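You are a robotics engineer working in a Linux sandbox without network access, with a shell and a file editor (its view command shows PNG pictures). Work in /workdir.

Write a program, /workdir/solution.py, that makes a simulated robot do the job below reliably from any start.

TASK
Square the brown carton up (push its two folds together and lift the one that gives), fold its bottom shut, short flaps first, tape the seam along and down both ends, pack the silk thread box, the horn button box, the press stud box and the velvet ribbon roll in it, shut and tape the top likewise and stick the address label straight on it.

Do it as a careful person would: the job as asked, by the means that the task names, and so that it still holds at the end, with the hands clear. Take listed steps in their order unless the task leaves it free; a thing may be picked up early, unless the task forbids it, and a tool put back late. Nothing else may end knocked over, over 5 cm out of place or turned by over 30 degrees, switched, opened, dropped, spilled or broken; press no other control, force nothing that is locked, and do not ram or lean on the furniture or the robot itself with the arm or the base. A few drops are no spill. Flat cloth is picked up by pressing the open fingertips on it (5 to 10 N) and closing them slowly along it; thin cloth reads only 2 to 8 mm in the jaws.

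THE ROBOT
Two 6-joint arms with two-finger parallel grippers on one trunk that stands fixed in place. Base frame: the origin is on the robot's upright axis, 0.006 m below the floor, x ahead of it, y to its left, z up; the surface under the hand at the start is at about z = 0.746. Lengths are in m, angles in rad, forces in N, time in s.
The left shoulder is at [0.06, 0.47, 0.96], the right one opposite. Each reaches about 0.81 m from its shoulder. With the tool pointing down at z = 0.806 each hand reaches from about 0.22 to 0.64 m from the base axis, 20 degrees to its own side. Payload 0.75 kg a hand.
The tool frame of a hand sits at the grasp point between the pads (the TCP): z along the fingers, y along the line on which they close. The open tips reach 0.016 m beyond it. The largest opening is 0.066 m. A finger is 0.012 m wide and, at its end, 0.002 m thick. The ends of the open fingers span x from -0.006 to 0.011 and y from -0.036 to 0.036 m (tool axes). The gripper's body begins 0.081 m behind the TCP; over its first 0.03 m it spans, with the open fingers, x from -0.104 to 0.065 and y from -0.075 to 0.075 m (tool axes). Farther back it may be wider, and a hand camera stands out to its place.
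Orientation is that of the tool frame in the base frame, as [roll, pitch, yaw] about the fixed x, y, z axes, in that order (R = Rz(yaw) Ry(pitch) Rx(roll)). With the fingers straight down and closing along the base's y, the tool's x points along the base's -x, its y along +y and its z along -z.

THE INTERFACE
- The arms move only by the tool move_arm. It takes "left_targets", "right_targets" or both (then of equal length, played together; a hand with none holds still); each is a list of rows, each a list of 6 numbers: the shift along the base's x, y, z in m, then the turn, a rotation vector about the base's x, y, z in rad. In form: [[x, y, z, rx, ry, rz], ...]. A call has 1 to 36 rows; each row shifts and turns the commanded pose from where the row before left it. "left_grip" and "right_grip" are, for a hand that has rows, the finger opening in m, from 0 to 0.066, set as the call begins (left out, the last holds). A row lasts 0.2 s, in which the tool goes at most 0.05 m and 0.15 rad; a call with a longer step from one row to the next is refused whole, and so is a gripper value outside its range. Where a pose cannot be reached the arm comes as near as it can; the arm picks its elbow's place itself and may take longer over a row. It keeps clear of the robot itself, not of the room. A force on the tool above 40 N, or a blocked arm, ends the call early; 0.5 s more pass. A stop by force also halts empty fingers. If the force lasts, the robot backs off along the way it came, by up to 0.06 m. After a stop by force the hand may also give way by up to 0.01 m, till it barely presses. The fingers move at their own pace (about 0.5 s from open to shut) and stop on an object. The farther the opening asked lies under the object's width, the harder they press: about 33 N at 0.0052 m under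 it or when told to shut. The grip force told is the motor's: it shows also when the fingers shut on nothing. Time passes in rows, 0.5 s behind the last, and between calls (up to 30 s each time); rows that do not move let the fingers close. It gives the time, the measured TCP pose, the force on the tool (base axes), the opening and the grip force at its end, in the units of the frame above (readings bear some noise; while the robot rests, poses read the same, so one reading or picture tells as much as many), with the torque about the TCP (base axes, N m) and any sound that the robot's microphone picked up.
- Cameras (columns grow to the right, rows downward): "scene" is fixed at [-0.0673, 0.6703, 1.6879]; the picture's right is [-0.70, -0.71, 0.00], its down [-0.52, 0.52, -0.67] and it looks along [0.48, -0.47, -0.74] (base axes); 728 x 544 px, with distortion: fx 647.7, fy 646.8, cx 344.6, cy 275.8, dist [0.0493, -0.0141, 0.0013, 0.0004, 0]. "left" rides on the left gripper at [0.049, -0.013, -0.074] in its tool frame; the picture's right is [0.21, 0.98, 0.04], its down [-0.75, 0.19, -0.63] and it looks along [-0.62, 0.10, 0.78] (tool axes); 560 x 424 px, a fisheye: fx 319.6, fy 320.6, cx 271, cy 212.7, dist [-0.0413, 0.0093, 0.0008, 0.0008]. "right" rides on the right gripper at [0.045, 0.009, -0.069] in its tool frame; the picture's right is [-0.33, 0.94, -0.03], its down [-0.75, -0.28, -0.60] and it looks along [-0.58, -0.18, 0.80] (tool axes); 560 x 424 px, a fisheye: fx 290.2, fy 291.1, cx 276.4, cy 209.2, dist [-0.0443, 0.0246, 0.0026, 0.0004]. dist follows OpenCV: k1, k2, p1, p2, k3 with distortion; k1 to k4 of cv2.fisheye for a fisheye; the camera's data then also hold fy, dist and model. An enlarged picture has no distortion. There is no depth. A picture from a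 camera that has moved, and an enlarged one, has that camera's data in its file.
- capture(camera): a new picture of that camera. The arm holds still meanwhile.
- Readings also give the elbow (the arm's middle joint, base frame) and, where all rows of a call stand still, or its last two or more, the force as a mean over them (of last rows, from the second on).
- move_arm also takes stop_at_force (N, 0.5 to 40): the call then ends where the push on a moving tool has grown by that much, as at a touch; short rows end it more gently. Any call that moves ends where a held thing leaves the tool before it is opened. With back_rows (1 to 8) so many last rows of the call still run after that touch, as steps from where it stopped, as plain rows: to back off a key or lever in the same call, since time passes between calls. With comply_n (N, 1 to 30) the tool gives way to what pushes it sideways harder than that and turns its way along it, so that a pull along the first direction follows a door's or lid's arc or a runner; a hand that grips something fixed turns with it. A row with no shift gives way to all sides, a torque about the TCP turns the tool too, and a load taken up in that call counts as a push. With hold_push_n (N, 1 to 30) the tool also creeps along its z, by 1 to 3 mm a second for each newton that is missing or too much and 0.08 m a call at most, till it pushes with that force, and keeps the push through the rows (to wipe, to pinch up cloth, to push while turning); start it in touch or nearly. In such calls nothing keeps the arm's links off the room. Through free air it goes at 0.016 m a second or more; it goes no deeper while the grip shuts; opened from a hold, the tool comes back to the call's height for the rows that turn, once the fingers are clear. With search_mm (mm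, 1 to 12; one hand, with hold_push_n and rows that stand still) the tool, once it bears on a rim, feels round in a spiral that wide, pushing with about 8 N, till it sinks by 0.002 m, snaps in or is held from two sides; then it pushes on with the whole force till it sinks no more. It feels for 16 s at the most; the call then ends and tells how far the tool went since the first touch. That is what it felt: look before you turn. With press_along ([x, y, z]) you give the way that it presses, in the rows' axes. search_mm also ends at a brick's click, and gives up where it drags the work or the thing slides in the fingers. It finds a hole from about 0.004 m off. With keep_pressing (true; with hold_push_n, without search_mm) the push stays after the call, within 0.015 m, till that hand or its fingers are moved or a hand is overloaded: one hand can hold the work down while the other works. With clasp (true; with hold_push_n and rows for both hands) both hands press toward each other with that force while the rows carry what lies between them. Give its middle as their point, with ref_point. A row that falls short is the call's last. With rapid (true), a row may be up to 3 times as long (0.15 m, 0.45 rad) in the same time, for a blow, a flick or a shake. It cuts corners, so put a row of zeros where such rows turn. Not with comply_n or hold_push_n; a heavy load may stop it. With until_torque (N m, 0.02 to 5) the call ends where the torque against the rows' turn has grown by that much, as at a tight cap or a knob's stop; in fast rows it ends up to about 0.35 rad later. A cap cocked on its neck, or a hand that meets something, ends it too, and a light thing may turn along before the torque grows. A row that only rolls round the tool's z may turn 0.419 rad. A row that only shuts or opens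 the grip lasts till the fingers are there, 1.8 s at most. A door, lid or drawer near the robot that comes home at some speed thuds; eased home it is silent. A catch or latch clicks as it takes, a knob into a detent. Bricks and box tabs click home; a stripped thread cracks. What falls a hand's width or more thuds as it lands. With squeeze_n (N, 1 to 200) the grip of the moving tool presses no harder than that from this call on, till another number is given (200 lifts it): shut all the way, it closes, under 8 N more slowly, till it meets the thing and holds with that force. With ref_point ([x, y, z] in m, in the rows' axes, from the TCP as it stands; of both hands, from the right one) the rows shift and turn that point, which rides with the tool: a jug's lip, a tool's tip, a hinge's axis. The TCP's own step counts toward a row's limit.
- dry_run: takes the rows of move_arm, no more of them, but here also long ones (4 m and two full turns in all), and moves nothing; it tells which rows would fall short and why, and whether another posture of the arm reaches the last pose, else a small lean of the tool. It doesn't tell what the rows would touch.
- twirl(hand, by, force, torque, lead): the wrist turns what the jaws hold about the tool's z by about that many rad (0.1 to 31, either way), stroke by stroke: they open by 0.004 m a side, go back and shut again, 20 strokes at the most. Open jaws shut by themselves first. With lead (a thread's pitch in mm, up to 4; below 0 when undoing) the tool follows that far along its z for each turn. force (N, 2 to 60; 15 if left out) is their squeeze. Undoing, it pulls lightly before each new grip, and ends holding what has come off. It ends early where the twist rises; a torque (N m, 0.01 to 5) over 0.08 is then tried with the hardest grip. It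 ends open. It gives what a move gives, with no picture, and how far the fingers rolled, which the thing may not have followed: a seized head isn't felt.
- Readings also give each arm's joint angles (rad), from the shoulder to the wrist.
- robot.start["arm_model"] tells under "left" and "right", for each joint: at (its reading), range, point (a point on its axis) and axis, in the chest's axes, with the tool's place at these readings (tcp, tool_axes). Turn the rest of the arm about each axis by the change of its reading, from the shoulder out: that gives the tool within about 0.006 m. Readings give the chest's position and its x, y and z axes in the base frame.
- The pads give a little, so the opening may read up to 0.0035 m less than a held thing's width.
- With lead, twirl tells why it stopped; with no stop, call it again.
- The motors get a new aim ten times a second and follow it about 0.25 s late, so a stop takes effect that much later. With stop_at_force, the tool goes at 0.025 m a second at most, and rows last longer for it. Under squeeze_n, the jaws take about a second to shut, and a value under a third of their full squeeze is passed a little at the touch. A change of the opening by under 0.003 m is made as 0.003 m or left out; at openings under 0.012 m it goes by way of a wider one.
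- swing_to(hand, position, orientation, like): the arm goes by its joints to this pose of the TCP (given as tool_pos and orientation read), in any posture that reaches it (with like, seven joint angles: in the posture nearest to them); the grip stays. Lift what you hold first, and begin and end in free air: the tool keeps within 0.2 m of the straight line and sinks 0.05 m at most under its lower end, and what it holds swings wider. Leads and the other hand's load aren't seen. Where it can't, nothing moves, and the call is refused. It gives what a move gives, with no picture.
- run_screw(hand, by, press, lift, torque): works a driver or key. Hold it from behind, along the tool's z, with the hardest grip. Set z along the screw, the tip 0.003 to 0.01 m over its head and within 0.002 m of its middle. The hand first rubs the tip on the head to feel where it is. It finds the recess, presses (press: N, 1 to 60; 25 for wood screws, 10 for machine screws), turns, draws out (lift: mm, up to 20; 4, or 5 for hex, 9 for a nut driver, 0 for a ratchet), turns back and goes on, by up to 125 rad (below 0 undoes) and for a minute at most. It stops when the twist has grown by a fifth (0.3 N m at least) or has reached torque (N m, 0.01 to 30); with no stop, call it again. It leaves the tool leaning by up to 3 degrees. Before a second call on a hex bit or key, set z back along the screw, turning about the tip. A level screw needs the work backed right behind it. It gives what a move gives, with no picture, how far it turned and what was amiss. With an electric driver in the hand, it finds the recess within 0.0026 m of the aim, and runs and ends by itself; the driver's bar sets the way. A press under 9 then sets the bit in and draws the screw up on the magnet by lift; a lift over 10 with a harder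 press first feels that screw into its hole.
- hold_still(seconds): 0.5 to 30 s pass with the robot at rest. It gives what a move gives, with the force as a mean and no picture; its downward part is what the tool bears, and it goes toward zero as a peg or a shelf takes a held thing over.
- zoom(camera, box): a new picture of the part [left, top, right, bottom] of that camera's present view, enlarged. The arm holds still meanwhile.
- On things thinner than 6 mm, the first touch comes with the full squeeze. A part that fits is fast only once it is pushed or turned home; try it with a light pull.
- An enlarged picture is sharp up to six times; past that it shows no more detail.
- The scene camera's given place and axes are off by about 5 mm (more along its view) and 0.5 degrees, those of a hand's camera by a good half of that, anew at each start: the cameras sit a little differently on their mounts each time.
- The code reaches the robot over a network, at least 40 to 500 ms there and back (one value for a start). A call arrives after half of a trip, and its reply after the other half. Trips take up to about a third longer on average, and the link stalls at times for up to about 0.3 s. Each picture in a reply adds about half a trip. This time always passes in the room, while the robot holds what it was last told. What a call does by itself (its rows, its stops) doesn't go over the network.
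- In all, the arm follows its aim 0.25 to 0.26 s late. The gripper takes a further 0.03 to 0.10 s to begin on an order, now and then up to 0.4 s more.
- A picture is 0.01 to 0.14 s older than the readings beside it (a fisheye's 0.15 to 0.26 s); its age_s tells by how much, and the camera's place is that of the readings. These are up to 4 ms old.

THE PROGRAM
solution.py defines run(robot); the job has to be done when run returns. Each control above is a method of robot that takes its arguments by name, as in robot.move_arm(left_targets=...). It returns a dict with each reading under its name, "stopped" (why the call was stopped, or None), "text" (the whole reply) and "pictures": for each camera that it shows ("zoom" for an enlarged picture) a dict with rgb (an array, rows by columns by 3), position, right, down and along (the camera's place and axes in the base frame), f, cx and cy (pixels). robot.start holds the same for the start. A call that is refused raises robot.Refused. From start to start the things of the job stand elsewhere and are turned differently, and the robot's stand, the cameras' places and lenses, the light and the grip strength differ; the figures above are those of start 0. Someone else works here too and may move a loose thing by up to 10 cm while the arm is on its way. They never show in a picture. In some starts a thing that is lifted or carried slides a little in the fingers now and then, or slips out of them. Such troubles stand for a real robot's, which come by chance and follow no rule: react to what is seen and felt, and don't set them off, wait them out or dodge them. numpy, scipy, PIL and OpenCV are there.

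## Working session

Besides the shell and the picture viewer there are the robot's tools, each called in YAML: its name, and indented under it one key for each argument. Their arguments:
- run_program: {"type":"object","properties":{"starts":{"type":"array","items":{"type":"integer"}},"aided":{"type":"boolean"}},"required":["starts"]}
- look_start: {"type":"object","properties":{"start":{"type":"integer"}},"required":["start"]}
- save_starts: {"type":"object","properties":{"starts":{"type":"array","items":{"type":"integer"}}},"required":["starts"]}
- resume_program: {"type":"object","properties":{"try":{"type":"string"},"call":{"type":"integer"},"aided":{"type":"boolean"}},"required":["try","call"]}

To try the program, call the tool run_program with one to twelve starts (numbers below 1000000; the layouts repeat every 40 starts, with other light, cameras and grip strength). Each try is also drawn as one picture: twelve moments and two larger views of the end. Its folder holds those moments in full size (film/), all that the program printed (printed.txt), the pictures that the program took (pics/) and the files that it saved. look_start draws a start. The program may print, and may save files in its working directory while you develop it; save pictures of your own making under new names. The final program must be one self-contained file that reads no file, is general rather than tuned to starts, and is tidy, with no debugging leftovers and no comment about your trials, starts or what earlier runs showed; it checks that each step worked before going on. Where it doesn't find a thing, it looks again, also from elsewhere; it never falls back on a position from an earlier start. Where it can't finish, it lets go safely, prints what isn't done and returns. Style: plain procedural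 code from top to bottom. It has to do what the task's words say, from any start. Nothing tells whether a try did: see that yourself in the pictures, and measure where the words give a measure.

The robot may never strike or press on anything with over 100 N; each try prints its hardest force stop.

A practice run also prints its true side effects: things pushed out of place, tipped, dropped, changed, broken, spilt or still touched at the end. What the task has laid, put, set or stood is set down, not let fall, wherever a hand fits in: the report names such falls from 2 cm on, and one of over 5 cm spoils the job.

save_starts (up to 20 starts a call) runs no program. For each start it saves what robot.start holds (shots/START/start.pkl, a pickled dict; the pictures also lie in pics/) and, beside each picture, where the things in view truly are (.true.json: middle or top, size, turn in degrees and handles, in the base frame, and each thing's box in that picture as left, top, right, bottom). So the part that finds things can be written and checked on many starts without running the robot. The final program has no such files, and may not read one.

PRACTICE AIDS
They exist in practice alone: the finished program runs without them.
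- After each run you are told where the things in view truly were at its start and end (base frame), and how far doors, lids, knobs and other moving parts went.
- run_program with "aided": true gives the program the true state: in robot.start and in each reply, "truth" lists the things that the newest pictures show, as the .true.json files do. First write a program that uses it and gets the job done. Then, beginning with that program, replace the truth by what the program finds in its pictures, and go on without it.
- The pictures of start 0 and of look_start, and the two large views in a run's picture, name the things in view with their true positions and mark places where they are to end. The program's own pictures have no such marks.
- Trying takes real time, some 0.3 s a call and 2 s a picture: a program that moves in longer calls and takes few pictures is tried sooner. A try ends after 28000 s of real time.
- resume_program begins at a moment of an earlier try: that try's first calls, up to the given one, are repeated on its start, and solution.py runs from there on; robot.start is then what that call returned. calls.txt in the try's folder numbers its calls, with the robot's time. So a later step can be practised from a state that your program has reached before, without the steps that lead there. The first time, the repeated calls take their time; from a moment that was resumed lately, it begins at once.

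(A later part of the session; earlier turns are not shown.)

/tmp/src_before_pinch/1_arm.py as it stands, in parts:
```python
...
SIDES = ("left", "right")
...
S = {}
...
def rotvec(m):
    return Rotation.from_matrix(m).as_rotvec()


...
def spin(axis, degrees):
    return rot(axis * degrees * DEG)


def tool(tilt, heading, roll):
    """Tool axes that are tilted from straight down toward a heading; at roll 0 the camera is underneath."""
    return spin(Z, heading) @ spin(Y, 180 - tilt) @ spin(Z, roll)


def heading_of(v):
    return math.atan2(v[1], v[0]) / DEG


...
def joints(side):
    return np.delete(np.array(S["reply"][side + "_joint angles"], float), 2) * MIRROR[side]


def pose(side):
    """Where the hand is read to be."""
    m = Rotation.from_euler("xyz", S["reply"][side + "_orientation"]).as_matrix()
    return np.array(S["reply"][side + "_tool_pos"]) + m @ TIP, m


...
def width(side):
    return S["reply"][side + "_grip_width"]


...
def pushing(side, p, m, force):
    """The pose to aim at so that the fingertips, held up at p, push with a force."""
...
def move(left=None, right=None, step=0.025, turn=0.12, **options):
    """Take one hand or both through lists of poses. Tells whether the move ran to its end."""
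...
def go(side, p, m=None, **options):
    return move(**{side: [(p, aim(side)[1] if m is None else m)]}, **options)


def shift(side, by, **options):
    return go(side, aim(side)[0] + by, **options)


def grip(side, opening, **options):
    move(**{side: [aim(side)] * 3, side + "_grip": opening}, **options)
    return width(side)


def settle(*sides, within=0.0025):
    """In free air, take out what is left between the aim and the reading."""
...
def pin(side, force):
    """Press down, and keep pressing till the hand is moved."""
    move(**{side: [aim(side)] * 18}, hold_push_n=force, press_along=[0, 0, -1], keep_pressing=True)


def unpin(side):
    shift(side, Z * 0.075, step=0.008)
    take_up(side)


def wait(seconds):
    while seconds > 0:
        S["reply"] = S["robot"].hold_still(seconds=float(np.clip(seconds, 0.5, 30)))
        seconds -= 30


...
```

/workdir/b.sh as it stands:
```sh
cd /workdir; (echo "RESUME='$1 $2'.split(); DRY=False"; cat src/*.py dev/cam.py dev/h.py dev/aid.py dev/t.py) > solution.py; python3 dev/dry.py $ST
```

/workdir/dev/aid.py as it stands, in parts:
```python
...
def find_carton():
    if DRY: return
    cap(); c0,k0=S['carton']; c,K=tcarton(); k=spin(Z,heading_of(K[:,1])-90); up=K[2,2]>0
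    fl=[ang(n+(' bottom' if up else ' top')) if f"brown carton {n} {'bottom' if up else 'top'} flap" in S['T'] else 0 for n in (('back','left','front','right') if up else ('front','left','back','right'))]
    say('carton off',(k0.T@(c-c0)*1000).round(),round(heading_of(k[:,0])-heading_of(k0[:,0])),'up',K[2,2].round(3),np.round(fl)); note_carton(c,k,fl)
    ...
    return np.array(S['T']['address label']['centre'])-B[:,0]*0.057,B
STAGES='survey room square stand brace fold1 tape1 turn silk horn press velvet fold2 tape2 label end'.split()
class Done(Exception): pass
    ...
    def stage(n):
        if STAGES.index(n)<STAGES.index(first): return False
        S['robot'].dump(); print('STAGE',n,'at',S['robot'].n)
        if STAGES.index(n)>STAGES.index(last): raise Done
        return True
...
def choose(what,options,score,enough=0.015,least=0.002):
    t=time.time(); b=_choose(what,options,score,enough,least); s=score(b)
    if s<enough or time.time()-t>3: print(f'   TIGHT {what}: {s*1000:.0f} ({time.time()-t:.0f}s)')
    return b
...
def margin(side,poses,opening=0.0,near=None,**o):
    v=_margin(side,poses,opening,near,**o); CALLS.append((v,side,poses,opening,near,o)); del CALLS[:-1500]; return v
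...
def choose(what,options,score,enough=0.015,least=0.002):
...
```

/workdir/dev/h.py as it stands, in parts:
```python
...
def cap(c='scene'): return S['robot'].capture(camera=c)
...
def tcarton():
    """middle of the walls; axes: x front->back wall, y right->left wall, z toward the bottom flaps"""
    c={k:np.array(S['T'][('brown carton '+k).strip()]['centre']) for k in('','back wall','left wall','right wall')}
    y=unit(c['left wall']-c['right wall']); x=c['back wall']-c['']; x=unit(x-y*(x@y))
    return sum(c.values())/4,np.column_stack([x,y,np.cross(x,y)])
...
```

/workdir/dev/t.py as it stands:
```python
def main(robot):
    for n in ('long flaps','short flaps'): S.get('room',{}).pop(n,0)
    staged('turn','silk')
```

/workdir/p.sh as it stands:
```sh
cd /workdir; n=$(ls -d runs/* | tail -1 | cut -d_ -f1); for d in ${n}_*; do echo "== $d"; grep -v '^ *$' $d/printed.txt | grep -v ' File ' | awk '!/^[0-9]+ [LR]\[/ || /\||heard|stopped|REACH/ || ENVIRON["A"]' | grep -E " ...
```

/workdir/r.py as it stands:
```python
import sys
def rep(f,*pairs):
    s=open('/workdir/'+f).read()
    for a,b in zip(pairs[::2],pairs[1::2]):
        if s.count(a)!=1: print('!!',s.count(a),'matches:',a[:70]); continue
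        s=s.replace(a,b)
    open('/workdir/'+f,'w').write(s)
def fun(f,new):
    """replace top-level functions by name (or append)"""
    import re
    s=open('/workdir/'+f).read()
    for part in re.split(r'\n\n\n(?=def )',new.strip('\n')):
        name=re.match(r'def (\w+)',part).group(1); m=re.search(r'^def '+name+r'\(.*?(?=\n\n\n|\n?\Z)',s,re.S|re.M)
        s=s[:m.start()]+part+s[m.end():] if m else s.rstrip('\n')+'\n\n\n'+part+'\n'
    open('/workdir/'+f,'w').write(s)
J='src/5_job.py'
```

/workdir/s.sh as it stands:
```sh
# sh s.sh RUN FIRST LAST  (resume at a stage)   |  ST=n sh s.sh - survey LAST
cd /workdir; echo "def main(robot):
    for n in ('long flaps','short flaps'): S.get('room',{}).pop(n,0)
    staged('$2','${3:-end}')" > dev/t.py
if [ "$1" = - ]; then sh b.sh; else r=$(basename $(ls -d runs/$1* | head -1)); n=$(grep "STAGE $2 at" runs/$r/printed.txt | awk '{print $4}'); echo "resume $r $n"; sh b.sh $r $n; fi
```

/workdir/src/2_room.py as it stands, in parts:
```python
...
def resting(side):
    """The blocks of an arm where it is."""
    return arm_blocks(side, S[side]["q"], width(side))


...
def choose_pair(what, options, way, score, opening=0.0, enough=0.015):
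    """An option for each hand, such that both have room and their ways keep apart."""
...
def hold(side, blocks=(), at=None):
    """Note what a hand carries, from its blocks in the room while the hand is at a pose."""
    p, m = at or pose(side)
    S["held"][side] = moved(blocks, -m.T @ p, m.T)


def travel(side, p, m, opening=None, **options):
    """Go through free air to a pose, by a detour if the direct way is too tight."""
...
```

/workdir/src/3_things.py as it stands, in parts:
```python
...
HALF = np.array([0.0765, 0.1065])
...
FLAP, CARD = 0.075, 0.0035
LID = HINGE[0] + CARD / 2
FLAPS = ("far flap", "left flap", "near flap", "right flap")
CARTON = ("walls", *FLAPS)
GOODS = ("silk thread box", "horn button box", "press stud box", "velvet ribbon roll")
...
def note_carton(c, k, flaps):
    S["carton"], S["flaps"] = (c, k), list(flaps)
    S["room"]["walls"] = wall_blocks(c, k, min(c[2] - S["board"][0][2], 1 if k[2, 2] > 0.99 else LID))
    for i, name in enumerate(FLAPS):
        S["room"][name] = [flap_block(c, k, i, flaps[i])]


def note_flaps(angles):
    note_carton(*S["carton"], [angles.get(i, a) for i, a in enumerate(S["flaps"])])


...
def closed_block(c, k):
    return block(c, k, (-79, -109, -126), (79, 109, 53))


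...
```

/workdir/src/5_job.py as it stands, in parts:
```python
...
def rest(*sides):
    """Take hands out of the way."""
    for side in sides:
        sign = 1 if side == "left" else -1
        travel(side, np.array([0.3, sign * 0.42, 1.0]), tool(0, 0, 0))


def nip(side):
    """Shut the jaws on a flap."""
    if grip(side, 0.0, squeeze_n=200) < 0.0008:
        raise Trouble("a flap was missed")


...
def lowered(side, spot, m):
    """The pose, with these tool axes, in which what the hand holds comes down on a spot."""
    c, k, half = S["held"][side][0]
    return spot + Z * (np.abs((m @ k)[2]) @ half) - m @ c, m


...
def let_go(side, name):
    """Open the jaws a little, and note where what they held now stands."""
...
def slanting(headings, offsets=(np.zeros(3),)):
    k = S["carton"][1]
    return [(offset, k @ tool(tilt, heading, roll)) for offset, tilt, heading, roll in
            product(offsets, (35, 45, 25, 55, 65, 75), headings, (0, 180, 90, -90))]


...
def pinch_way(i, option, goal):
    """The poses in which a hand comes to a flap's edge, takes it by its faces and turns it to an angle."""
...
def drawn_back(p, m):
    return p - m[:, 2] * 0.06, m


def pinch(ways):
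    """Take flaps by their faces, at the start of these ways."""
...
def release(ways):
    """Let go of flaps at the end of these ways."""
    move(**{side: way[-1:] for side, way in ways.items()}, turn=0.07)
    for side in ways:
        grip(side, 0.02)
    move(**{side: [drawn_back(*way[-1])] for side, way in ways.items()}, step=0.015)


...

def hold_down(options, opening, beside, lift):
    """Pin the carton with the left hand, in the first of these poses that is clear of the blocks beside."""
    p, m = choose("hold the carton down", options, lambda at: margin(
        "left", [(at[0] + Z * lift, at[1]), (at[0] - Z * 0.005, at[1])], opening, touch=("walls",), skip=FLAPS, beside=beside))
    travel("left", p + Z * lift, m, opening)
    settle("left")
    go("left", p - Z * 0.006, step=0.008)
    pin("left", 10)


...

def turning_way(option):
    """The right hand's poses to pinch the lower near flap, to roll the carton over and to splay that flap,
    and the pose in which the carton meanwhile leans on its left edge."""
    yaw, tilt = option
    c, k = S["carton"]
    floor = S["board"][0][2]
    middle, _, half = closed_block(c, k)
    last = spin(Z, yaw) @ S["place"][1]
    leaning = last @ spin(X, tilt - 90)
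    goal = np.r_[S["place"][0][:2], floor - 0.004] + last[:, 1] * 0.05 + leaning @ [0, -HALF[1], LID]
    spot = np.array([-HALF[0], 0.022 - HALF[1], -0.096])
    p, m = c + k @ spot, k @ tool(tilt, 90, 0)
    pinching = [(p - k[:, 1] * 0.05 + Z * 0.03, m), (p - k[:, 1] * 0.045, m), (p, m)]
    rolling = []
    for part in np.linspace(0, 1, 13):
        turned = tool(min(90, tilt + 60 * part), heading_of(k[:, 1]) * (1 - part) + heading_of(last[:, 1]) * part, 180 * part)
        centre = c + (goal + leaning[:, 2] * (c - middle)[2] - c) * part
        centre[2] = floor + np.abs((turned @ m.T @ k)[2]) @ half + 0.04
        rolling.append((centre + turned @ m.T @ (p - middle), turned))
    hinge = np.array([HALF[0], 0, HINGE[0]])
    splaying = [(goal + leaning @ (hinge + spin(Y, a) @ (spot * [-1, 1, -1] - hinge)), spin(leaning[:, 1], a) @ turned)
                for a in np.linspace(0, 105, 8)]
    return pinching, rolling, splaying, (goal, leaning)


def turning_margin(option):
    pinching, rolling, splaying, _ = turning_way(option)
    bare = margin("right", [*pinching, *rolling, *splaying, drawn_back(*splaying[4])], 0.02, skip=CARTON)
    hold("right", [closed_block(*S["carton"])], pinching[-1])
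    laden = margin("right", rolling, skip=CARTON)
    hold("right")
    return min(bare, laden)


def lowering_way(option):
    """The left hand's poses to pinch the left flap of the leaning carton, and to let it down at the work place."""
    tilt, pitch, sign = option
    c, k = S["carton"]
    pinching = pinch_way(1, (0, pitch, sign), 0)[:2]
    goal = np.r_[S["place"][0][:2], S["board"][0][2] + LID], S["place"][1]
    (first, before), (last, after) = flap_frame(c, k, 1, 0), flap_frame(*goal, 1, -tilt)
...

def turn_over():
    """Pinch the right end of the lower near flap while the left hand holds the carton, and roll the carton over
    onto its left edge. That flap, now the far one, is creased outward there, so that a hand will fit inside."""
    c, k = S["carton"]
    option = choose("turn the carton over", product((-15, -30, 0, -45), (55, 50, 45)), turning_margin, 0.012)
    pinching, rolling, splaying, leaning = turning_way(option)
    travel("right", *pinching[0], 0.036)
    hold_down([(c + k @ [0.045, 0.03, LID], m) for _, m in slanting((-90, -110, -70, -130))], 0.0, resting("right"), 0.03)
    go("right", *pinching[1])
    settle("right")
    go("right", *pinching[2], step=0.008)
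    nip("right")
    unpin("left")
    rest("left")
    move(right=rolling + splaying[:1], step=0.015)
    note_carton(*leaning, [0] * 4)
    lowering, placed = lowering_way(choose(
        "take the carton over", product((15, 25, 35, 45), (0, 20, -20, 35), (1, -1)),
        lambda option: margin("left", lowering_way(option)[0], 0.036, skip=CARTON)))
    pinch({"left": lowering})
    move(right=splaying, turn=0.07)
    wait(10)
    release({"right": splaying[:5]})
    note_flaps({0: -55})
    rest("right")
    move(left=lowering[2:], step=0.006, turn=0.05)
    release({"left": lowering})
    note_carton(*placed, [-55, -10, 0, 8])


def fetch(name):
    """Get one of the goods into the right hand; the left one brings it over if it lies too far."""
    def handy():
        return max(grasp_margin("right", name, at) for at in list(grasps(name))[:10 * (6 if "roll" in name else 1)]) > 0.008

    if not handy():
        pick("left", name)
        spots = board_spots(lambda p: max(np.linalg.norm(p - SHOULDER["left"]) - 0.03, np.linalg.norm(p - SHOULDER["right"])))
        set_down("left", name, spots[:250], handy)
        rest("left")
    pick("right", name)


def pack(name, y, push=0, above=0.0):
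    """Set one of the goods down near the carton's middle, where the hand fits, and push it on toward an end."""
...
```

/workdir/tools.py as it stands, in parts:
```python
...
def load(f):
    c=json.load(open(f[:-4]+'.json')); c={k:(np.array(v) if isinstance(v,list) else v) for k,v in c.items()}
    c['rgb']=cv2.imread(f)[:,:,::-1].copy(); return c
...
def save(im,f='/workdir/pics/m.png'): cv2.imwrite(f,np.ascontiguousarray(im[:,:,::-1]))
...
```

```bash
cd /workdir && python3 - <<'E'
from r import *
rep(J,'''def hold_down(options, opening, beside, lift):''','''def hold_down(options, opening, beside, lift, force=10):''',
'''    pin("left", 10)''','''    pin("left", force)''',
'''    hold_down([(c + k @ [0.045, 0.03, LID], m) for _, m in slanting((-90, -110, -70, -130))], 0.0, resting("right"), 0.03)
    go("right", *pinching[1])
    settle("right")
    go("right", *pinching[2], step=0.008)
''','''    hold_down([(c + k @ [-0.055, 0.03, LID], m) for _, m in slanting((-90, -110, -70, -130))], 0.0, resting("right"), 0.03, 20)
    go("right", *pinching[1])
    settle("right")
    go("right", *pushing("right", *pinching[2], k[:, 1] * 5), step=0.008)
''','-0.096])','-0.102])')
E
W=1 sh s.sh 075 turn turn
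```

```text
resume 075_start9 130
END 157 475
```

resume_program:
  try: "075_start9"
  call: 130
  aided: true

```text
start 9: the program ran to its end; ended at 450 s after 21 calls; force stops 0; side effects: swap carton left top is still touched; swap carton front top is still touched; swap carton right top is still touched; swap carton front bottom is still touched; picture: runs/077_start9/film.png
truly, at the start (base frame, m): brown carton middle [0.449, -0.078, 0.745], turned -93.0 degrees; silk thread box middle [0.343, 0.147, 0.76], turned -145.0 degrees; brown carton inside top [0.405, -0.076, 0.821], turned -93.0 degrees; horn button box middle [0.376, 0.245, 0.759], turned 87.0 degrees; press stud box middle [0.566, 0.259, 0.757], turned 161.0 degrees; velvet ribbon roll middle [0.427, 0.128, 0.757], turned 50.0 degrees; address label middle [0.535, 0.143, 0.818], turned -93.0 degrees; label feeder middle [0.561, 0.142, 0.78], turned -93.0 degrees; brown carton front bottom flap middle [0.361, -0.074, 0.745], turned to 0.0 degrees (shut 90.0, open 0.0); brown carton left bottom flap middle [0.366, -0.044, 0.751], turned to 0.0 degrees (shut 90.0, open 0.0); brown carton back bottom flap middle [0.353, -0.223, 0.754], turned to 0.0 degrees (shut 90.0, open 0.0); brown carton left wall middle [0.451, -0.048, 0.751], turned to 2.0 degrees (shut 90.0, open 0.0); brown carton right bottom flap middle [0.356, -0.254, 0.747], turned to -0.0 degrees (shut 90.0, open 0.0); black project board middle [0.441, -0.153, 0.737], turned -93.0 degrees; brown carton back wall middle [0.442, -0.228, 0.754], turned to 178.0 degrees (shut 90.0, open 0.0); brown carton right wall middle [0.44, -0.258, 0.747], turned to 2.0 degrees (shut 90.0, open 0.0)
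truly, at the end (base frame, m): brown carton middle [0.439, -0.122, 0.851], turned -58.0 degrees; silk thread box middle [0.343, 0.147, 0.76], turned -145.0 degrees; horn button box middle [0.376, 0.245, 0.759], turned 87.0 degrees; press stud box middle [0.566, 0.259, 0.757], turned 161.0 degrees; velvet ribbon roll middle [0.427, 0.128, 0.757], turned 50.0 degrees; address label middle [0.535, 0.143, 0.818], turned -93.0 degrees; brown carton left top flap middle [0.329, -0.01, 0.849], turned to -1.1 degrees (shut 90.0, open 0.0); brown carton right top flap middle [0.403, -0.13, 0.99], turned to 23.8 degrees (shut 90.0, open 0.0); brown carton left wall middle [0.328, -0.077, 0.796], turned to 89.9 degrees (shut 90.0, open 0.0); brown carton front top flap middle [0.445, -0.052, 0.905], turned to -8.2 degrees (shut 90.0, open 0.0); brown carton right wall middle [0.407, -0.202, 0.95], turned to 89.9 degrees (shut 90.0, open 0.0); brown carton back top flap middle [0.298, -0.088, 0.952], turned to 0.5 degrees (shut 90.0, open 0.0); brown carton left bottom flap middle [0.342, -0.136, 0.795], turned to 89.9 degrees (shut 90.0, open 0.0); brown carton back wall middle [0.297, -0.157, 0.896], turned to 90.1 degrees (shut 90.0, open 0.0); brown carton front bottom flap middle [0.403, -0.17, 0.83], turned to 90.2 degrees (shut 90.0, open 0.0); brown carton back bottom flap middle [0.332, -0.188, 0.853], turned to 90.2 degrees (shut 90.0, open 0.0)
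truly, parts that move: brown carton front bottom flap turns from 90 (shut) to 0 (open) degrees: 0 at the start, 0 to 90.3 on the way, 90.2 at the end; brown carton left bottom flap turns from 90 (shut) to 0 (open) degrees: 0 at the start, 0 to 90 on the way, 89.9 at the end; brown carton back bottom flap turns from 90 (shut) to 0 (open) degrees: 0 at the start, 0 to 90.3 on the way, 90.2 at the end; brown carton left wall turns from 90 (shut) to 0 (open) degrees: 2 at the start, 2 to 89.9 on the way, 89.9 at the end; brown carton right bottom flap turns from 90 (shut) to 0 (open) degrees: -0 at the start, -0 to 90 on the way, 89.9 at the end; brown carton back wall turns from 90 (shut) to 0 (open) degrees: 178 at the start, 90.1 to 178 on the way, 90.1 at the end; brown carton right wall turns from 90 (shut) to 0 (open) degrees: 2 at the start, 2 to 89.9 on the way, 89.9 at the end; brown carton left top flap turns from 90 (shut) to 0 (open) degrees: 0 at the start, -5.1 to 0 on the way, -1.1 at the end
```

```bash
cd /workdir && A=1 sh p.sh
```

```text
== runs/077_start9
STAGE turn at 130
 carton off [0. 0. 0.] 0 up 1.0 [90. 90. 90. 90.] 
 TIGHT turn the carton over: 9 (0s)
133 R[475 -295 798] e[-2 1 1] F[2 0 2] g35.6 
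134 L[370 -167 951] e[-2 1 0] F[-6 14 -2] 
135 L[373 -171 931] e[1 -3 16] F[1 -8 16] | W89.9 c[380,-208,869] y-43 t90 
136 L[376 -176 932] e[4 -8 17] F[5 -11 22] | W89.9 c[381,-208,869] y-43 t90 
137 R[471 -291 767] e[-3 2 0] F[-5 -1 3] g35.6 
138 R[477 -294 767] e[3 -1 0] F[-9 0 3] g35.6 
139 R[471 -294 766] e[-2 0 -1] F[6 1 -1] g35.6 
140 R[441 -266 765] e[6 -10 -2] F[15 -3 -6] g35.6 | W89.9 c[380,-208,869] y-43 t90 RT=28 
141 R[440 -264 765] e[4 -7 -2] F[14 -2 1] g2.5 | W89.9 c[380,-203,869] y-42 t90 RT=26 
142 L[371 -165 960] e[-1 3 -30] F[-6 16 -3] | W89.9 c[376,-198,870] y-43 t89 RT=26 
143 L[371 -165 955] e[0 0 -5] F[1 -2 3] 
144 L[301 419 1000] e[1 -1 0] F[6 -1 1] | W89.9 c[375,-198,870] y-43 t89 RT=26 
146 R[440 -89 979] e[-2 1 -4] F[-1 -2 1] g2.2 | W89.9 c[451,-88,859] y-56 t93 RT=25 
147 L[293 11 887] e[1 0 3] F[-3 5 3] g36.0 | W89.9 c[451,-87,859] y-56 t93 RT=25 
148 L[292 12 884] e[0 0 -1] F[-1 2 2] g36.0 
149 L[300 -31 842] e[-1 1 -3] F[-3 6 3] g36.0 
150 L[299 -33 843] e[-1 0 -2] F[-3 6 3] g2.5 | W89.9 c[450,-87,858] y-55 t93 LT=-5 RT=25 
151 R[470 -91 962] e[0 0 0] F[-12 -4 0] g2.9 stopped in row 15 (right hand): the arm was blocked; the commanded pose is now the measured one | W89.9 c[439,-122,851] y-58 t73 FT=-8 RT=24 
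Traceback (most recent call last):
AssertionError
END 151 450
```

View /workdir/runs/077_start9/film.png

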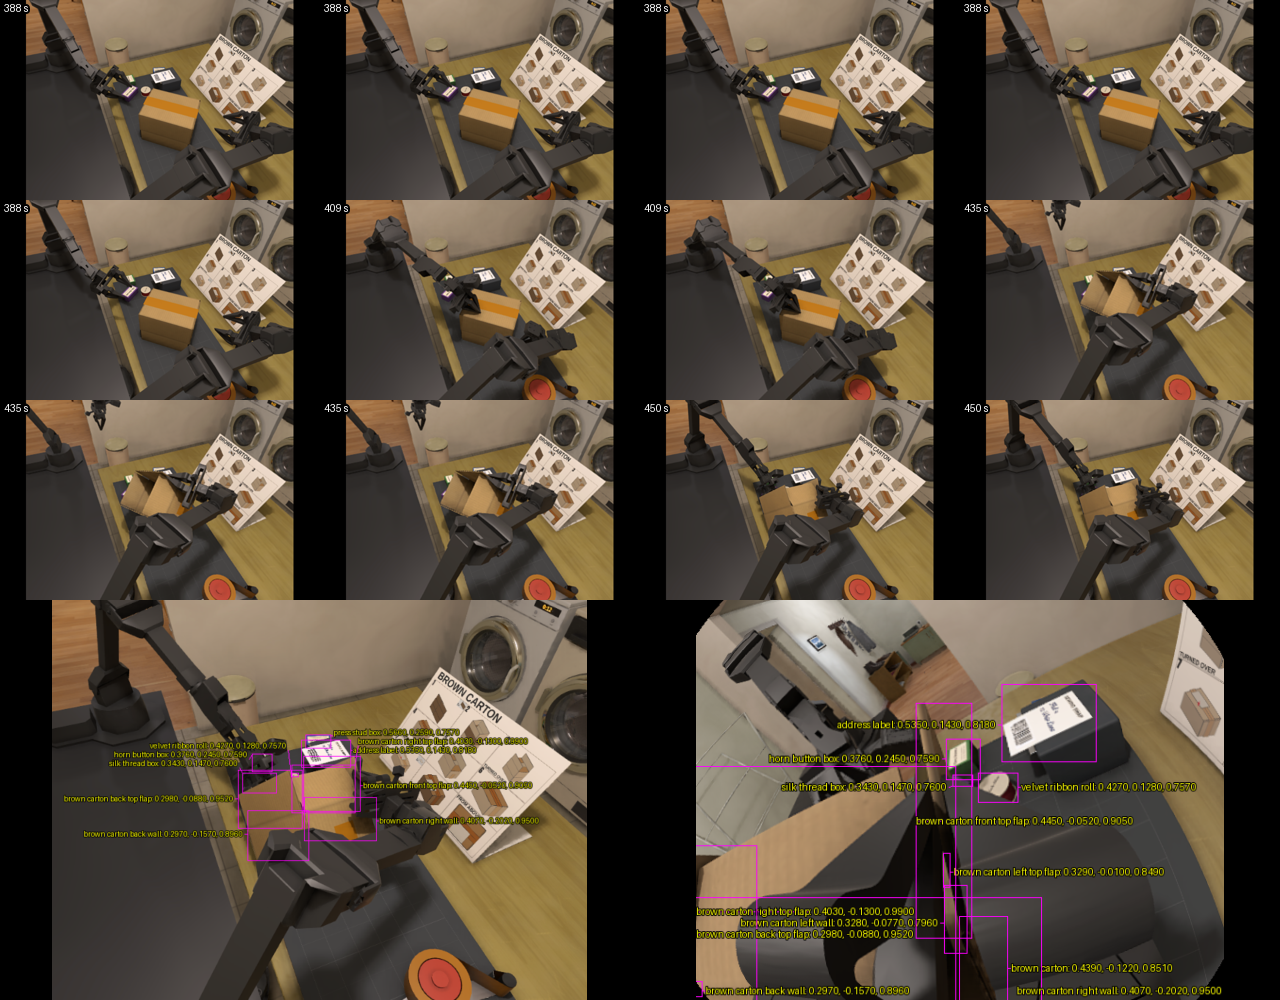

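```bash
cd /workdir && cat > st.py <<'E'
import pickle,glob,sys
exec(open('/workdir/src/1_arm.py').read()); exec(open('/workdir/src/2_room.py').read()); exec(open('/workdir/src/3_things.py').read())
np.set_printoptions(precision=3,suppress=True,linewidth=200)
def states(run):
    f=open(glob.glob(f'/workdir/runs/{run}*')[0]+'/state.pkl','rb'); o={}
    while True:
        try: i,d=pickle.load(f); o[i]=d
        except EOFError: return o
E
python3 - <<'E'
from st import *
s=states('077')
ms={}
for i in (150,151):
    S.update(s[i]); 
    for h in SIDES: ms[i,h]=pose(h); print(i,h,pose(h)[0],joints(h),S['reply'][h+'_wrist_torque'],S['reply'][h+'_contact_force'])
for h in SIDES: print(h,np.degrees(rotvec(ms[150,h][1].T@ms[151,h][1])))
print(s[151]['reply']['text'])
E
```

```text
150 left [ 0.299 -0.033  0.843] [-1.018  0.483  1.876 -1.663  0.276  0.028] [0.06, 0.08, -0.26] [-3.4, 6.2, 3.1]
150 right [ 0.439 -0.088  0.978] [0.393 0.93  1.028 1.459 1.819 1.173] [0.03, -0.01, 0.22] [-0.6, 0.8, 0.8]
151 left [ 0.32  -0.022  0.843] [-0.981  0.48   1.874 -1.637  0.264  0.031] [-0.06, -0.22, -0.18] [0.1, 1.9, 0.0]
151 right [ 0.47  -0.091  0.962] [0.365 0.628 1.51  1.487 1.3   1.412] [-0.32, 0.35, 0.06] [-11.5, -4.1, 0.1]
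left [ 0.316 -2.155  0.259]
right [-29.698  -6.136  23.919]
time: 449.9
left_tool_pos: [0.3192, -0.0098, 0.8532]
left_orientation: [-2.323, -0.208, -2.717]
left_contact_force: [0.1, 1.9, 0.0]
left_wrist_torque: [-0.06, -0.22, -0.18]
left_grip_width: 0.0025
left_grasp_force: 33.0
left_joint angles: [0.981, 0.48, 0.0, 1.874, 1.637, 0.264, -0.031]
left_elbow: [0.167, 0.3109, 1.1991]
right_tool_pos: [0.4717, -0.1074, 0.9639]
right_orientation: [-2.103, -1.14, 0.668]
right_contact_force: [-11.5, -4.1, 0.1]
right_wrist_torque: [-0.32, 0.35, 0.06]
right_grip_width: 0.0029
right_grasp_force: 32.7
right_joint angles: [0.365, 0.628, 0.0, 1.51, 1.487, 1.3, 1.412]
right_elbow: [0.2699, -0.39, 1.1681]
right joints allow a turn about the tool's z of: [1.571, -4.363]
chest position: [0.0003, -0.0, 0.9599]
chest axes: [[1.0, 0.0, 0.0], [0.0, 1.0, 0.0], [0.0, 0.0, 1.0]]
stops so far: 1
stopped in row 15 (right hand): the arm was blocked; the commanded pose is now the measured one
```

```bash
cd /workdir && grep -oE '[FBLR][TB]=-[0-9]+' runs/*/printed.txt | awk -F= '$2<-9' | sort | uniq | head -30; grep -E 'FT=|RT=' runs/077*/printed.txt | tail -2; tail -3 runs/077*/calls.txt | cut -c1-200
```

```text
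runs/061_start9/printed.txt:FB=-10
runs/061_start9/printed.txt:FB=-11
runs/061_start9/printed.txt:FB=-12
runs/061_start9/printed.txt:FB=-13
runs/061_start9/printed.txt:FB=-14
runs/061_start9/printed.txt:FB=-15
runs/063_start9/printed.txt:BB=-11
runs/064_start9/printed.txt:BB=-11
runs/064_start9/printed.txt:FT=-11
runs/068_start9/printed.txt:BB=-11
runs/070_start9/printed.txt:BB=-15
runs/070_start9/printed.txt:BB=-29
runs/070_start9/printed.txt:BB=-36
runs/070_start9/printed.txt:BB=-48
runs/070_start9/printed.txt:BB=-63
runs/070_start9/printed.txt:FB=-12
runs/070_start9/printed.txt:FB=-19
runs/070_start9/printed.txt:FB=-22
150 L[299 -33 843] e[-1 0 -2] 1d F[-3 6 3] g2.5   | W89.9 c[450,-87,858] y-55 t93 BB=90 FB=90 LB=90 LT=-5 RB=90 RT=25 
151 R[470 -91 962] e[0 0 0] 0d F[-12 -4 0] g2.9 stopped in row 15 (right hand): the arm was blocked; the commanded pose is now the measured one  | W89.9 c[439,-122,851] y-58 t73 BB=90 FB=90 FT=-8 LB=90 RB=90 RT=24 
149 445.0 s move_arm
150 446.4 s move_arm
151 449.9 s move_arm
```

View /workdir/start0/pics/000_scene.png

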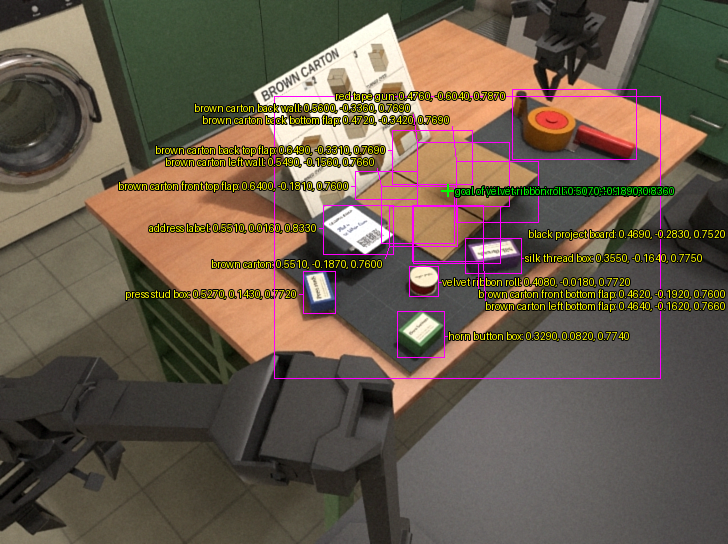

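```bash
cd /workdir && ls runs/077_start9/film; python3 - <<'E'
from PIL import Image
import glob
f=sorted(glob.glob('runs/077_start9/film/*'))
a=[Image.open(x) for x in (f[7],f[11])]; print(a[0].size)
o=Image.new('RGB',(1400,620))
for i,x in enumerate(a): o.paste(x.crop((230,150,570,450)).resize((700,620),Image.LANCZOS).point(lambda v:255*(v/255)**0.7),(700*i,0))
o.save('pics/m.png')
E
```

```text
00_388s.png
01_388s.png
02_388s.png
03_388s.png
04_388s.png
05_409s.png
06_409s.png
07_435s.png
08_435s.png
09_435s.png
10_450s.png
11_450s.png
(640, 400)
```

View /workdir/pics/m.png

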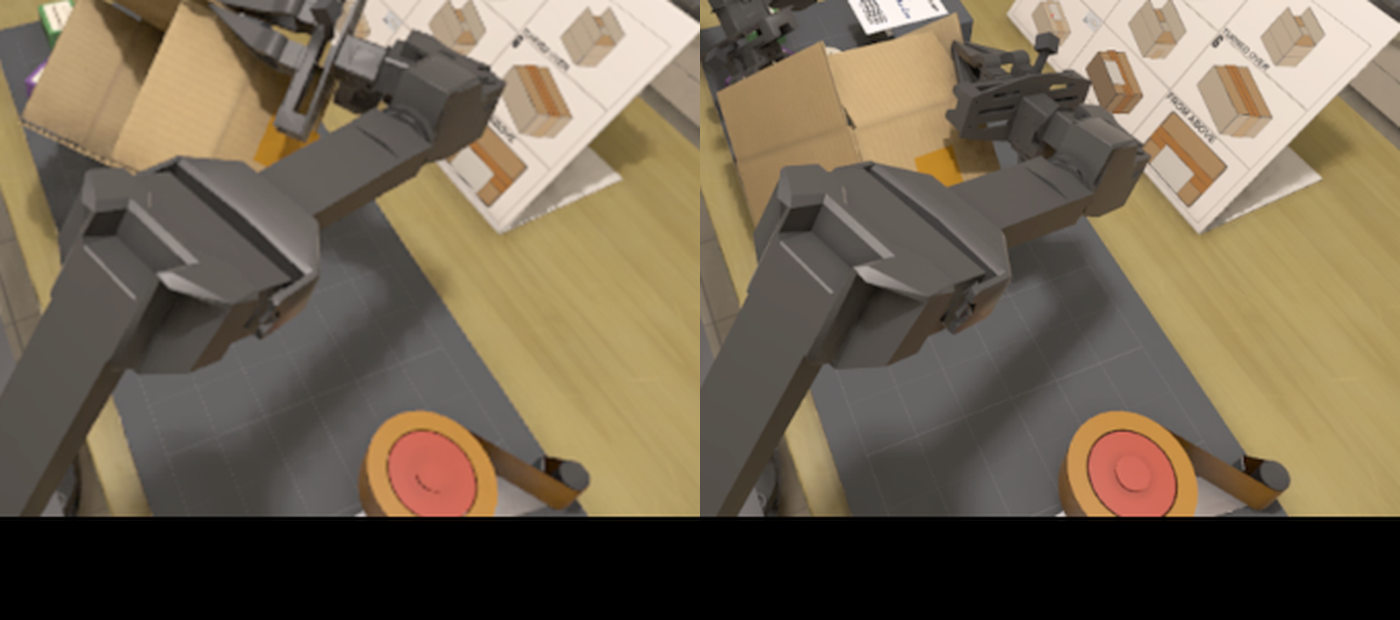

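```bash
cd /workdir && python3 - <<'E'
from r import *
import re
s=open(J).read()
a=s.index('def turning_way'); b=s.index('def fetch')
s=s[:a]+'''def turning_way(option):
    """The right hand's poses to pinch the lower near flap, to roll the carton over and to let it down."""
    yaw, tilt = option
    c, k = S["carton"]
    floor = S["board"][0][2]
    middle, _, half = closed_block(c, k)
    spot = np.array([-HALF[0], 0.022 - HALF[1], -0.102])
    p, m = c + k @ spot, k @ tool(tilt, 90, 0)
    pinching = [(p - k[:, 1] * 0.05 + Z * 0.03, m), (p - k[:, 1] * 0.045, m), (p, m)]
    lowering = []
    for part in np.linspace(1, 0, 7):
        level = spin(Z, yaw * part) @ S["place"][1]
        edge = np.r_[S["place"][0][:2], floor - 0.005] + level[:, 1] * HALF[1]
        lowering.append((edge + level @ spin(X, (tilt - 90) * part) @ (spot * [-1, 1, -1] + [0, -HALF[1], LID]),
                         level @ tool(80 + 10 * part, 90, 180)))
    goal = lowering[0][0] - lowering[0][1] @ m.T @ (p - middle)
    rolling = []
    for part in np.linspace(0, 1, 13):
        heading = np.interp(part, [0, 1], [heading_of(m[:, 2]), heading_of(lowering[0][1][:, 2])])
        turned = tool(min(90, tilt + 60 * part), heading, 180 * part)
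        centre = middle + (goal - middle) * part
        centre[2] = floor + np.abs((turned @ m.T @ k)[2]) @ half + 0.04
        rolling.append((centre + turned @ m.T @ (p - middle), turned))
    return pinching, rolling, lowering


def turning_margin(option):
    pinching, rolling, lowering = turning_way(option)
    bare = margin("right", [*pinching, *rolling, *lowering, drawn_back(*lowering[-1])], 0.02, skip=CARTON)
    hold("right", [closed_block(*S["carton"])], pinching[-1])
    laden = margin("right", rolling, skip=CARTON)
    hold("right")
    return min(bare, laden)


def turn_over():
    """Pinch the right end of the lower near flap while the left hand holds the carton, roll the carton over
    onto its left edge, and let it swivel down in the pinch."""
    c, k = S["carton"]
    option = choose("turn the carton over", product((-15, -30, 0, -45), (55, 50, 45)), turning_margin, 0.008)
    pinching, rolling, lowering = turning_way(option)
    travel("right", *pinching[0], 0.036)
    hold_down([(c + k @ [-0.055, 0.03, LID], m) for _, m in slanting((-90, -110, -70, -130))], 0.0, resting("right"), 0.03, 20)
    go("right", *pinching[1])
    settle("right")
    go("right", *pushing("right", *pinching[2], k[:, 1] * 5), step=0.008)
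    nip("right")
    go("right", *pinching[2])
    unpin("left")
    rest("left")
    move(right=rolling + lowering[:1], step=0.015)
    move(right=lowering, step=0.008)
    release({"right": lowering})
    note_carton(np.r_[S["place"][0][:2], S["board"][0][2] + LID], S["place"][1], [0, 0, 0, 10])


def open_up():
    """Crease both long flaps outward, so that a hand will fit inside."""
    index = {"left": 0, "right": 2}

    def way(side, option, goal=-55):
        return pinch_way(index[side], option, goal)

    plan = choose_pair("open the long flaps",
                       {"left": product((0.083,), (70, 60, 50, 40), (1, -1)),
                        "right": product((0.06, 0.04), (-30, -20, -40, -10, -50), (1, -1))},
                       way, lambda side, option: margin(side, way(side, option), 0.02, skip=(FLAPS[index[side]], FLAPS[1])), 0.02, 0.01)
    pinch({side: way(side, plan[side]) for side in SIDES})
    move(**{side: way(side, plan[side])[2:] for side in SIDES}, turn=0.07)
    wait(10)
    release({side: way(side, plan[side], -32) for side in SIDES})
    note_flaps({0: -30, 2: -30})
    rest("left", "right")


'''+s[b:]
open(J,'w').write(s)
fun(J,'''def pack(name, end, above):
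    """Set one of the goods down in one half of the carton, this far above its floor."""
    fetch(name)
    c, k = S["carton"]

    def way(option):
        y, entry, m = option
        p, m = lowered("right", c + k @ [0, end * y, 2 * CARD - LID + above], m)
        return [(p + k[:, 1] * entry * part + Z * up, m) for part, up in ((1, 0.19 - above), (1, 0.09), (0.6, 0.05), (0, 0.015), (0, 0))]

    options = [(y, entry, k @ spin(Z, turn) @ spin(Y, pitch) @ S["held"]["right"][0][1].T) for y, pitch, entry, turn in
               product((0.046, 0.04), (0, 5, -5, 10, -10), (0, 0.01, -0.01), (90, -90))]
    poses = way(choose(f"pack the {name}", options,
                       lambda option: margin("right", way(option), width("right") + 0.012, touch=("board",)), 0.006, -0.006))
    travel("right", *poses[0])
    move(right=poses[1:3], step=0.02)
    settle("right")
    move(right=poses[3:], step=0.008)
    let_go("right", name)
    del S["room"][name]
    move(right=poses[3::-1], step=0.015)
''')
rep(J,'''        turn_over()
        rest("left")
    for name, place in zip(GOODS, ((-0.008, -1), (0.022, 1), (0.004,), (0.006, 0, 0.026))):''','''        turn_over()
    if stage("open"):
        find_carton()
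        open_up()
    for name, place in zip(GOODS, ((-1, 0), (1, 0), (-1, 0.032), (1, 0.03))):''')
rep('dev/aid.py','turn silk','turn open silk')
E
W=1 V=1 sh s.sh 075 turn velvet | grep -vE '^[0-9]+ [LR]\[|File'
```

```text
resume 075_start9 130
STAGE turn at 130
   WHY r z[-0.52  0.48 -0.71] (0.6,1.6,-2.4) gun:9 . . . . . . . . . . . . . . . . . . . . q1=1.22:-1 far620
   WHY r z[-0.52  0.48 -0.71] (0.6,1.6,-2.4) gun:9 . . . . . . . . . . . . . . . . . . . . q1=1.22:-1 far620
   WHY r z[-0.52  0.48 -0.71] (0.6,1.6,-2.4) gun:9 . . . . . . . . . . . . . . . . . . . . q1=1.22:-1 far620
Traceback (most recent call last):
Trouble: there is no room to turn the carton over

END 130 388
```

```bash
cd /workdir && python3 - <<'E'
from r import *
rep(J,'tool(80 + 10 * part, 90, 180)','tool(65 + 25 * part, 90, 180)',
'[*pinching, *rolling, *lowering, drawn_back(*lowering[-1])]','pinching + rolling + lowering',
'''    release({"right": lowering})
''','''    grip("right", 0.02)
    shift("right", Z * 0.07, step=0.015)
''')
E
W=1 V=1 sh s.sh 075 turn velvet | grep -vE '^[0-9]+ [LR]\[|File'
```

```text
resume 075_start9 130
STAGE turn at 130
STAGE open at 147
STAGE silk at 161
   TIGHT pack the silk thread box: 2 (0s)
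   WHY r z[ 0.11 -0.14 -0.98] (-0.2,1.4,-1.4) . right flap:6 right flap:6 near flap:2
STAGE horn at 182
   TIGHT pack the horn button box: 4 (0s)
   WHY r z[-0.05  0.07 -1.  ] (0.1,1.4,1.7) . left flap:4 left flap:4 near flap:4
STAGE press at 203
   TIGHT pack the press stud box: 2 (0s)
   WHY r z[ 0.16 -0.2  -0.97] (-0.3,1.4,-1.4) right flap:11 . right flap:2 left flap:4
STAGE velvet at 225
   TIGHT move the left hand: -5 (1s)
   TIGHT pack the velvet ribbon roll: 6 (0s)
   WHY r z[-0.05  0.07 -1.  ] (0.1,1.4,1.7) . . left flap:6 left flap:6
STAGE fold2 at 247
END 247 729
```

resume_program:
  try: "075_start9"
  call: 130
  aided: true

```text
start 9: the program ran to its end; ended at 469 s after 28 calls; force stops 0; side effects: none; picture: runs/078_start9/film.png
truly, at the start (base frame, m): brown carton middle [0.449, -0.078, 0.745], turned -93.0 degrees; silk thread box middle [0.343, 0.147, 0.76], turned -145.0 degrees; brown carton inside top [0.405, -0.076, 0.821], turned -93.0 degrees; horn button box middle [0.376, 0.245, 0.759], turned 87.0 degrees; press stud box middle [0.566, 0.259, 0.757], turned 161.0 degrees; velvet ribbon roll middle [0.427, 0.128, 0.757], turned 50.0 degrees; address label middle [0.535, 0.143, 0.818], turned -93.0 degrees; label feeder middle [0.561, 0.142, 0.78], turned -93.0 degrees; brown carton front bottom flap middle [0.361, -0.074, 0.745], turned to 0.0 degrees (shut 90.0, open 0.0); brown carton left bottom flap middle [0.366, -0.044, 0.751], turned to 0.0 degrees (shut 90.0, open 0.0); brown carton back bottom flap middle [0.353, -0.223, 0.754], turned to 0.0 degrees (shut 90.0, open 0.0); brown carton left wall middle [0.451, -0.048, 0.751], turned to 2.0 degrees (shut 90.0, open 0.0); brown carton right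 bottom flap middle [0.356, -0.254, 0.747], turned to -0.0 degrees (shut 90.0, open 0.0); black project board middle [0.441, -0.153, 0.737], turned -93.0 degrees; brown carton back wall middle [0.442, -0.228, 0.754], turned to 178.0 degrees (shut 90.0, open 0.0); brown carton right wall middle [0.44, -0.258, 0.747], turned to 2.0 degrees (shut 90.0, open 0.0)
truly, at the end (base frame, m): brown carton middle [0.456, -0.122, 0.795], turned -53.0 degrees; silk thread box middle [0.343, 0.147, 0.76], turned -145.0 degrees; brown carton inside top [0.395, -0.169, 0.751], turned -53.0 degrees; horn button box middle [0.376, 0.245, 0.759], turned 87.0 degrees; press stud box middle [0.566, 0.259, 0.757], turned 161.0 degrees; address label middle [0.535, 0.143, 0.818], turned -93.0 degrees; brown carton back top flap middle [0.334, -0.215, 0.884], turned to 0.6 degrees (shut 90.0, open 0.0); brown carton front top flap middle [0.456, -0.122, 0.884], turned to 0.2 degrees (shut 90.0, open 0.0); brown carton right top flap middle [0.455, -0.248, 0.88], turned to 11.8 degrees (shut 90.0, open 0.0); brown carton left top flap middle [0.33, -0.084, 0.88], turned to 0.0 degrees (shut 90.0, open 0.0); brown carton back wall middle [0.333, -0.215, 0.795], turned to 90.1 degrees (shut 90.0, open 0.0); brown carton left wall middle [0.33, -0.084, 0.795], turned to 89.9 degrees (shut 90.0, open 0.0); brown carton right wall middle [0.459, -0.254, 0.795], turned to 89.9 degrees (shut 90.0, open 0.0); brown carton back bottom flap middle [0.364, -0.192, 0.745], turned to 90.2 degrees (shut 90.0, open 0.0); brown carton right bottom flap middle [0.436, -0.223, 0.749], turned to 89.9 degrees (shut 90.0, open 0.0); brown carton left bottom flap middle [0.353, -0.114, 0.749], turned to 89.9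 degrees (shut 90.0, open 0.0)
truly, parts that move: brown carton front bottom flap turns from 90 (shut) to 0 (open) degrees: 0 at the start, 0 to 90.3 on the way, 90.2 at the end; brown carton left bottom flap turns from 90 (shut) to 0 (open) degrees: 0 at the start, 0 to 90 on the way, 89.9 at the end; brown carton back bottom flap turns from 90 (shut) to 0 (open) degrees: 0 at the start, 0 to 90.3 on the way, 90.2 at the end; brown carton left wall turns from 90 (shut) to 0 (open) degrees: 2 at the start, 2 to 89.9 on the way, 89.9 at the end; brown carton right bottom flap turns from 90 (shut) to 0 (open) degrees: -0 at the start, -0 to 90 on the way, 89.9 at the end; brown carton back wall turns from 90 (shut) to 0 (open) degrees: 178 at the start, 90.1 to 178 on the way, 90.1 at the end; brown carton right wall turns from 90 (shut) to 0 (open) degrees: 2 at the start, 2 to 89.9 on the way, 89.9 at the end; brown carton left top flap turns from 90 (shut) to 0 (open) degrees: 0 at the start, 0 to 0 on the way, 0 at the end
```

```bash
cd /workdir && sh p.sh
```

```text
== runs/078_start9
STAGE turn at 130
 carton off [0. 0. 0.] 0 up 1.0 [90. 90. 90. 90.] 
135 L[373 -172 931] e[1 -3 16] F[1 -9 17] | W89.9 c[381,-208,869] y-43 t90 
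140 R[440 -266 765] e[5 -10 -2] F[17 -4 -8] g35.6 | W89.9 c[380,-208,869] y-43 t90 RT=28 
141 R[438 -264 765] e[3 -8 -2] F[13 -3 -1] g2.5 | W89.9 c[379,-204,869] y-43 t90 RT=26 
143 L[373 -166 959] e[1 3 -31] F[-5 16 -3] | W89.9 c[380,-205,870] y-43 t89 RT=26 
145 L[303 419 998] e[3 -1 -2] F[7 -1 1] | W89.9 c[380,-205,870] y-43 t88 RT=26 
147 R[434 -49 980] e[-1 3 -2] F[2 0 1] g2.2 | W89.9 c[450,-50,860] y-71 t93 RT=25 
148 R[510 -175 896] e[2 0 3] F[-15 -2 2] g2.5 | W89.9 c[468,-116,805] y-53 t91 RT=21 
149 R[510 -176 893] e[2 -1 1] F[-15 -3 1] g20.2 | W89.9 c[451,-114,795] y-52 t90 RT=12 
150 R[511 -175 965] e[3 0 3] F[0 0 -4] g20.2 | W89.9 c[452,-113,795] y-52 t90 RT=12 
STAGE open at 150
 carton off [-1. -5. 19.] -6 up -0.933 [-1. 0. 1. 12.] 
157 L[423 -49 925] e[3 0 9] F[-6 8 7] g36.0 R[365 -254 915] e[1 -3 0] F[0 1 3] g36.4 | W89.9 c[456,-122,795] y-53 t90 RT=12 
Traceback (most recent call last):
<run_path>.Trouble: a flap was missed
END 158 469
```

```bash
cd /workdir && python3 - <<'E'
from r import *
rep('dev/aid.py','''    cap(); c0,k0=S['carton']; c,K=tcarton();''','''    fresh={t['name'] for t in cap()['truth']}; c0,k0=S['carton']; c,K=tcarton()
    if c0[2]-S['board'][0][2]<0.08 and 'brown carton inside' in fresh:
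        t=S['T']['brown carton inside']; c=np.r_[t['top'][:2],c0[2]]; K=spin(Z,t['yaw']+90)@np.diag([-1,1,-1])
    else: print('   stale',[n for n in ('',' back wall',' left wall',' right wall') if 'brown carton'+n not in fresh])
   ''')
rep(J,'''    note_carton(np.r_[S["place"][0][:2], S["board"][0][2] + LID], S["place"][1], [0, 0, 0, 10])
''','''    note_carton(np.r_[S["place"][0][:2], S["board"][0][2] + LID], S["place"][1], [0, 0, 0, 10])
    rest("right")
''')
E
sh s.sh 078 open velvet
```

```text
resume 078_start9 150
END 250 729
```

resume_program:
  try: "078_start9"
  call: 150
  aided: true

```text
start 9: the program ran to its end; ended at 468 s after 7 calls; force stops 0; side effects: none; picture: runs/079_start9/film.png
truly, at the start (base frame, m): brown carton middle [0.449, -0.078, 0.745], turned -93.0 degrees; silk thread box middle [0.343, 0.147, 0.76], turned -145.0 degrees; brown carton inside top [0.405, -0.076, 0.821], turned -93.0 degrees; horn button box middle [0.376, 0.245, 0.759], turned 87.0 degrees; press stud box middle [0.566, 0.259, 0.757], turned 161.0 degrees; velvet ribbon roll middle [0.427, 0.128, 0.757], turned 50.0 degrees; address label middle [0.535, 0.143, 0.818], turned -93.0 degrees; label feeder middle [0.561, 0.142, 0.78], turned -93.0 degrees; brown carton front bottom flap middle [0.361, -0.074, 0.745], turned to 0.0 degrees (shut 90.0, open 0.0); brown carton left bottom flap middle [0.366, -0.044, 0.751], turned to 0.0 degrees (shut 90.0, open 0.0); brown carton back bottom flap middle [0.353, -0.223, 0.754], turned to 0.0 degrees (shut 90.0, open 0.0); brown carton left wall middle [0.451, -0.048, 0.751], turned to 2.0 degrees (shut 90.0, open 0.0); brown carton right bottom flap middle [0.356, -0.254,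 0.747], turned to -0.0 degrees (shut 90.0, open 0.0); black project board middle [0.441, -0.153, 0.737], turned -93.0 degrees; brown carton back wall middle [0.442, -0.228, 0.754], turned to 178.0 degrees (shut 90.0, open 0.0); brown carton right wall middle [0.44, -0.258, 0.747], turned to 2.0 degrees (shut 90.0, open 0.0)
truly, at the end (base frame, m): brown carton middle [0.452, -0.114, 0.795], turned -52.0 degrees; silk thread box middle [0.343, 0.147, 0.76], turned -145.0 degrees; brown carton inside top [0.391, -0.16, 0.751], turned -52.0 degrees; horn button box middle [0.376, 0.245, 0.759], turned 87.0 degrees; press stud box middle [0.566, 0.259, 0.757], turned 161.0 degrees; address label middle [0.535, 0.143, 0.818], turned -93.0 degrees; brown carton back top flap middle [0.33, -0.207, 0.884], turned to 0.6 degrees (shut 90.0, open 0.0); brown carton front top flap middle [0.452, -0.113, 0.884], turned to -0.6 degrees (shut 90.0, open 0.0); brown carton right top flap middle [0.451, -0.239, 0.88], turned to 11.8 degrees (shut 90.0, open 0.0); brown carton left top flap middle [0.325, -0.076, 0.88], turned to 0.0 degrees (shut 90.0, open 0.0); brown carton back wall middle [0.33, -0.208, 0.795], turned to 90.1 degrees (shut 90.0, open 0.0); brown carton right wall middle [0.456, -0.245, 0.795], turned to 89.9 degrees (shut 90.0, open 0.0); brown carton left wall middle [0.325, -0.076, 0.795], turned to 89.9 degrees (shut 90.0, open 0.0); brown carton back bottom flap middle [0.36, -0.184, 0.745], turned to 90.2 degrees (shut 90.0, open 0.0); brown carton right bottom flap middle [0.433, -0.215, 0.749], turned to 89.9 degrees (shut 90.0, open 0.0); brown carton left bottom flap middle [0.349, -0.106, 0.749], turned to 89.9 degrees (shut 90.0, open 0.0)
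truly, parts that move: brown carton front bottom flap turns from 90 (shut) to 0 (open) degrees: 0 at the start, 0 to 90.3 on the way, 90.2 at the end; brown carton left bottom flap turns from 90 (shut) to 0 (open) degrees: 0 at the start, 0 to 90 on the way, 89.9 at the end; brown carton back bottom flap turns from 90 (shut) to 0 (open) degrees: 0 at the start, 0 to 90.3 on the way, 90.2 at the end; brown carton left wall turns from 90 (shut) to 0 (open) degrees: 2 at the start, 2 to 89.9 on the way, 89.9 at the end; brown carton right bottom flap turns from 90 (shut) to 0 (open) degrees: -0 at the start, -0 to 90 on the way, 89.9 at the end; brown carton back wall turns from 90 (shut) to 0 (open) degrees: 178 at the start, 90.1 to 178 on the way, 90.1 at the end; brown carton right wall turns from 90 (shut) to 0 (open) degrees: 2 at the start, 2 to 89.9 on the way, 89.9 at the end; brown carton left top flap turns from 90 (shut) to 0 (open) degrees: 0 at the start, 0 to 0 on the way, 0 at the end
```

```bash
cd /workdir && sh p.sh
```

```text
== runs/079_start9
STAGE open at 150
 stale [' left wall']
 carton off [-1. -5. 19.] -6 up -0.933 [-1. 0. 1. 12.] 
156 L[422 -51 929] e[2 -2 13] F[-4 6 7] g36.0 R[366 -252 918] e[2 -1 2] F[0 1 2] g36.4 | W89.9 c[452,-114,795] y-52 t90 RT=12 
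Traceback (most recent call last):
<run_path>.Trouble: a flap was missed
END 157 468
```

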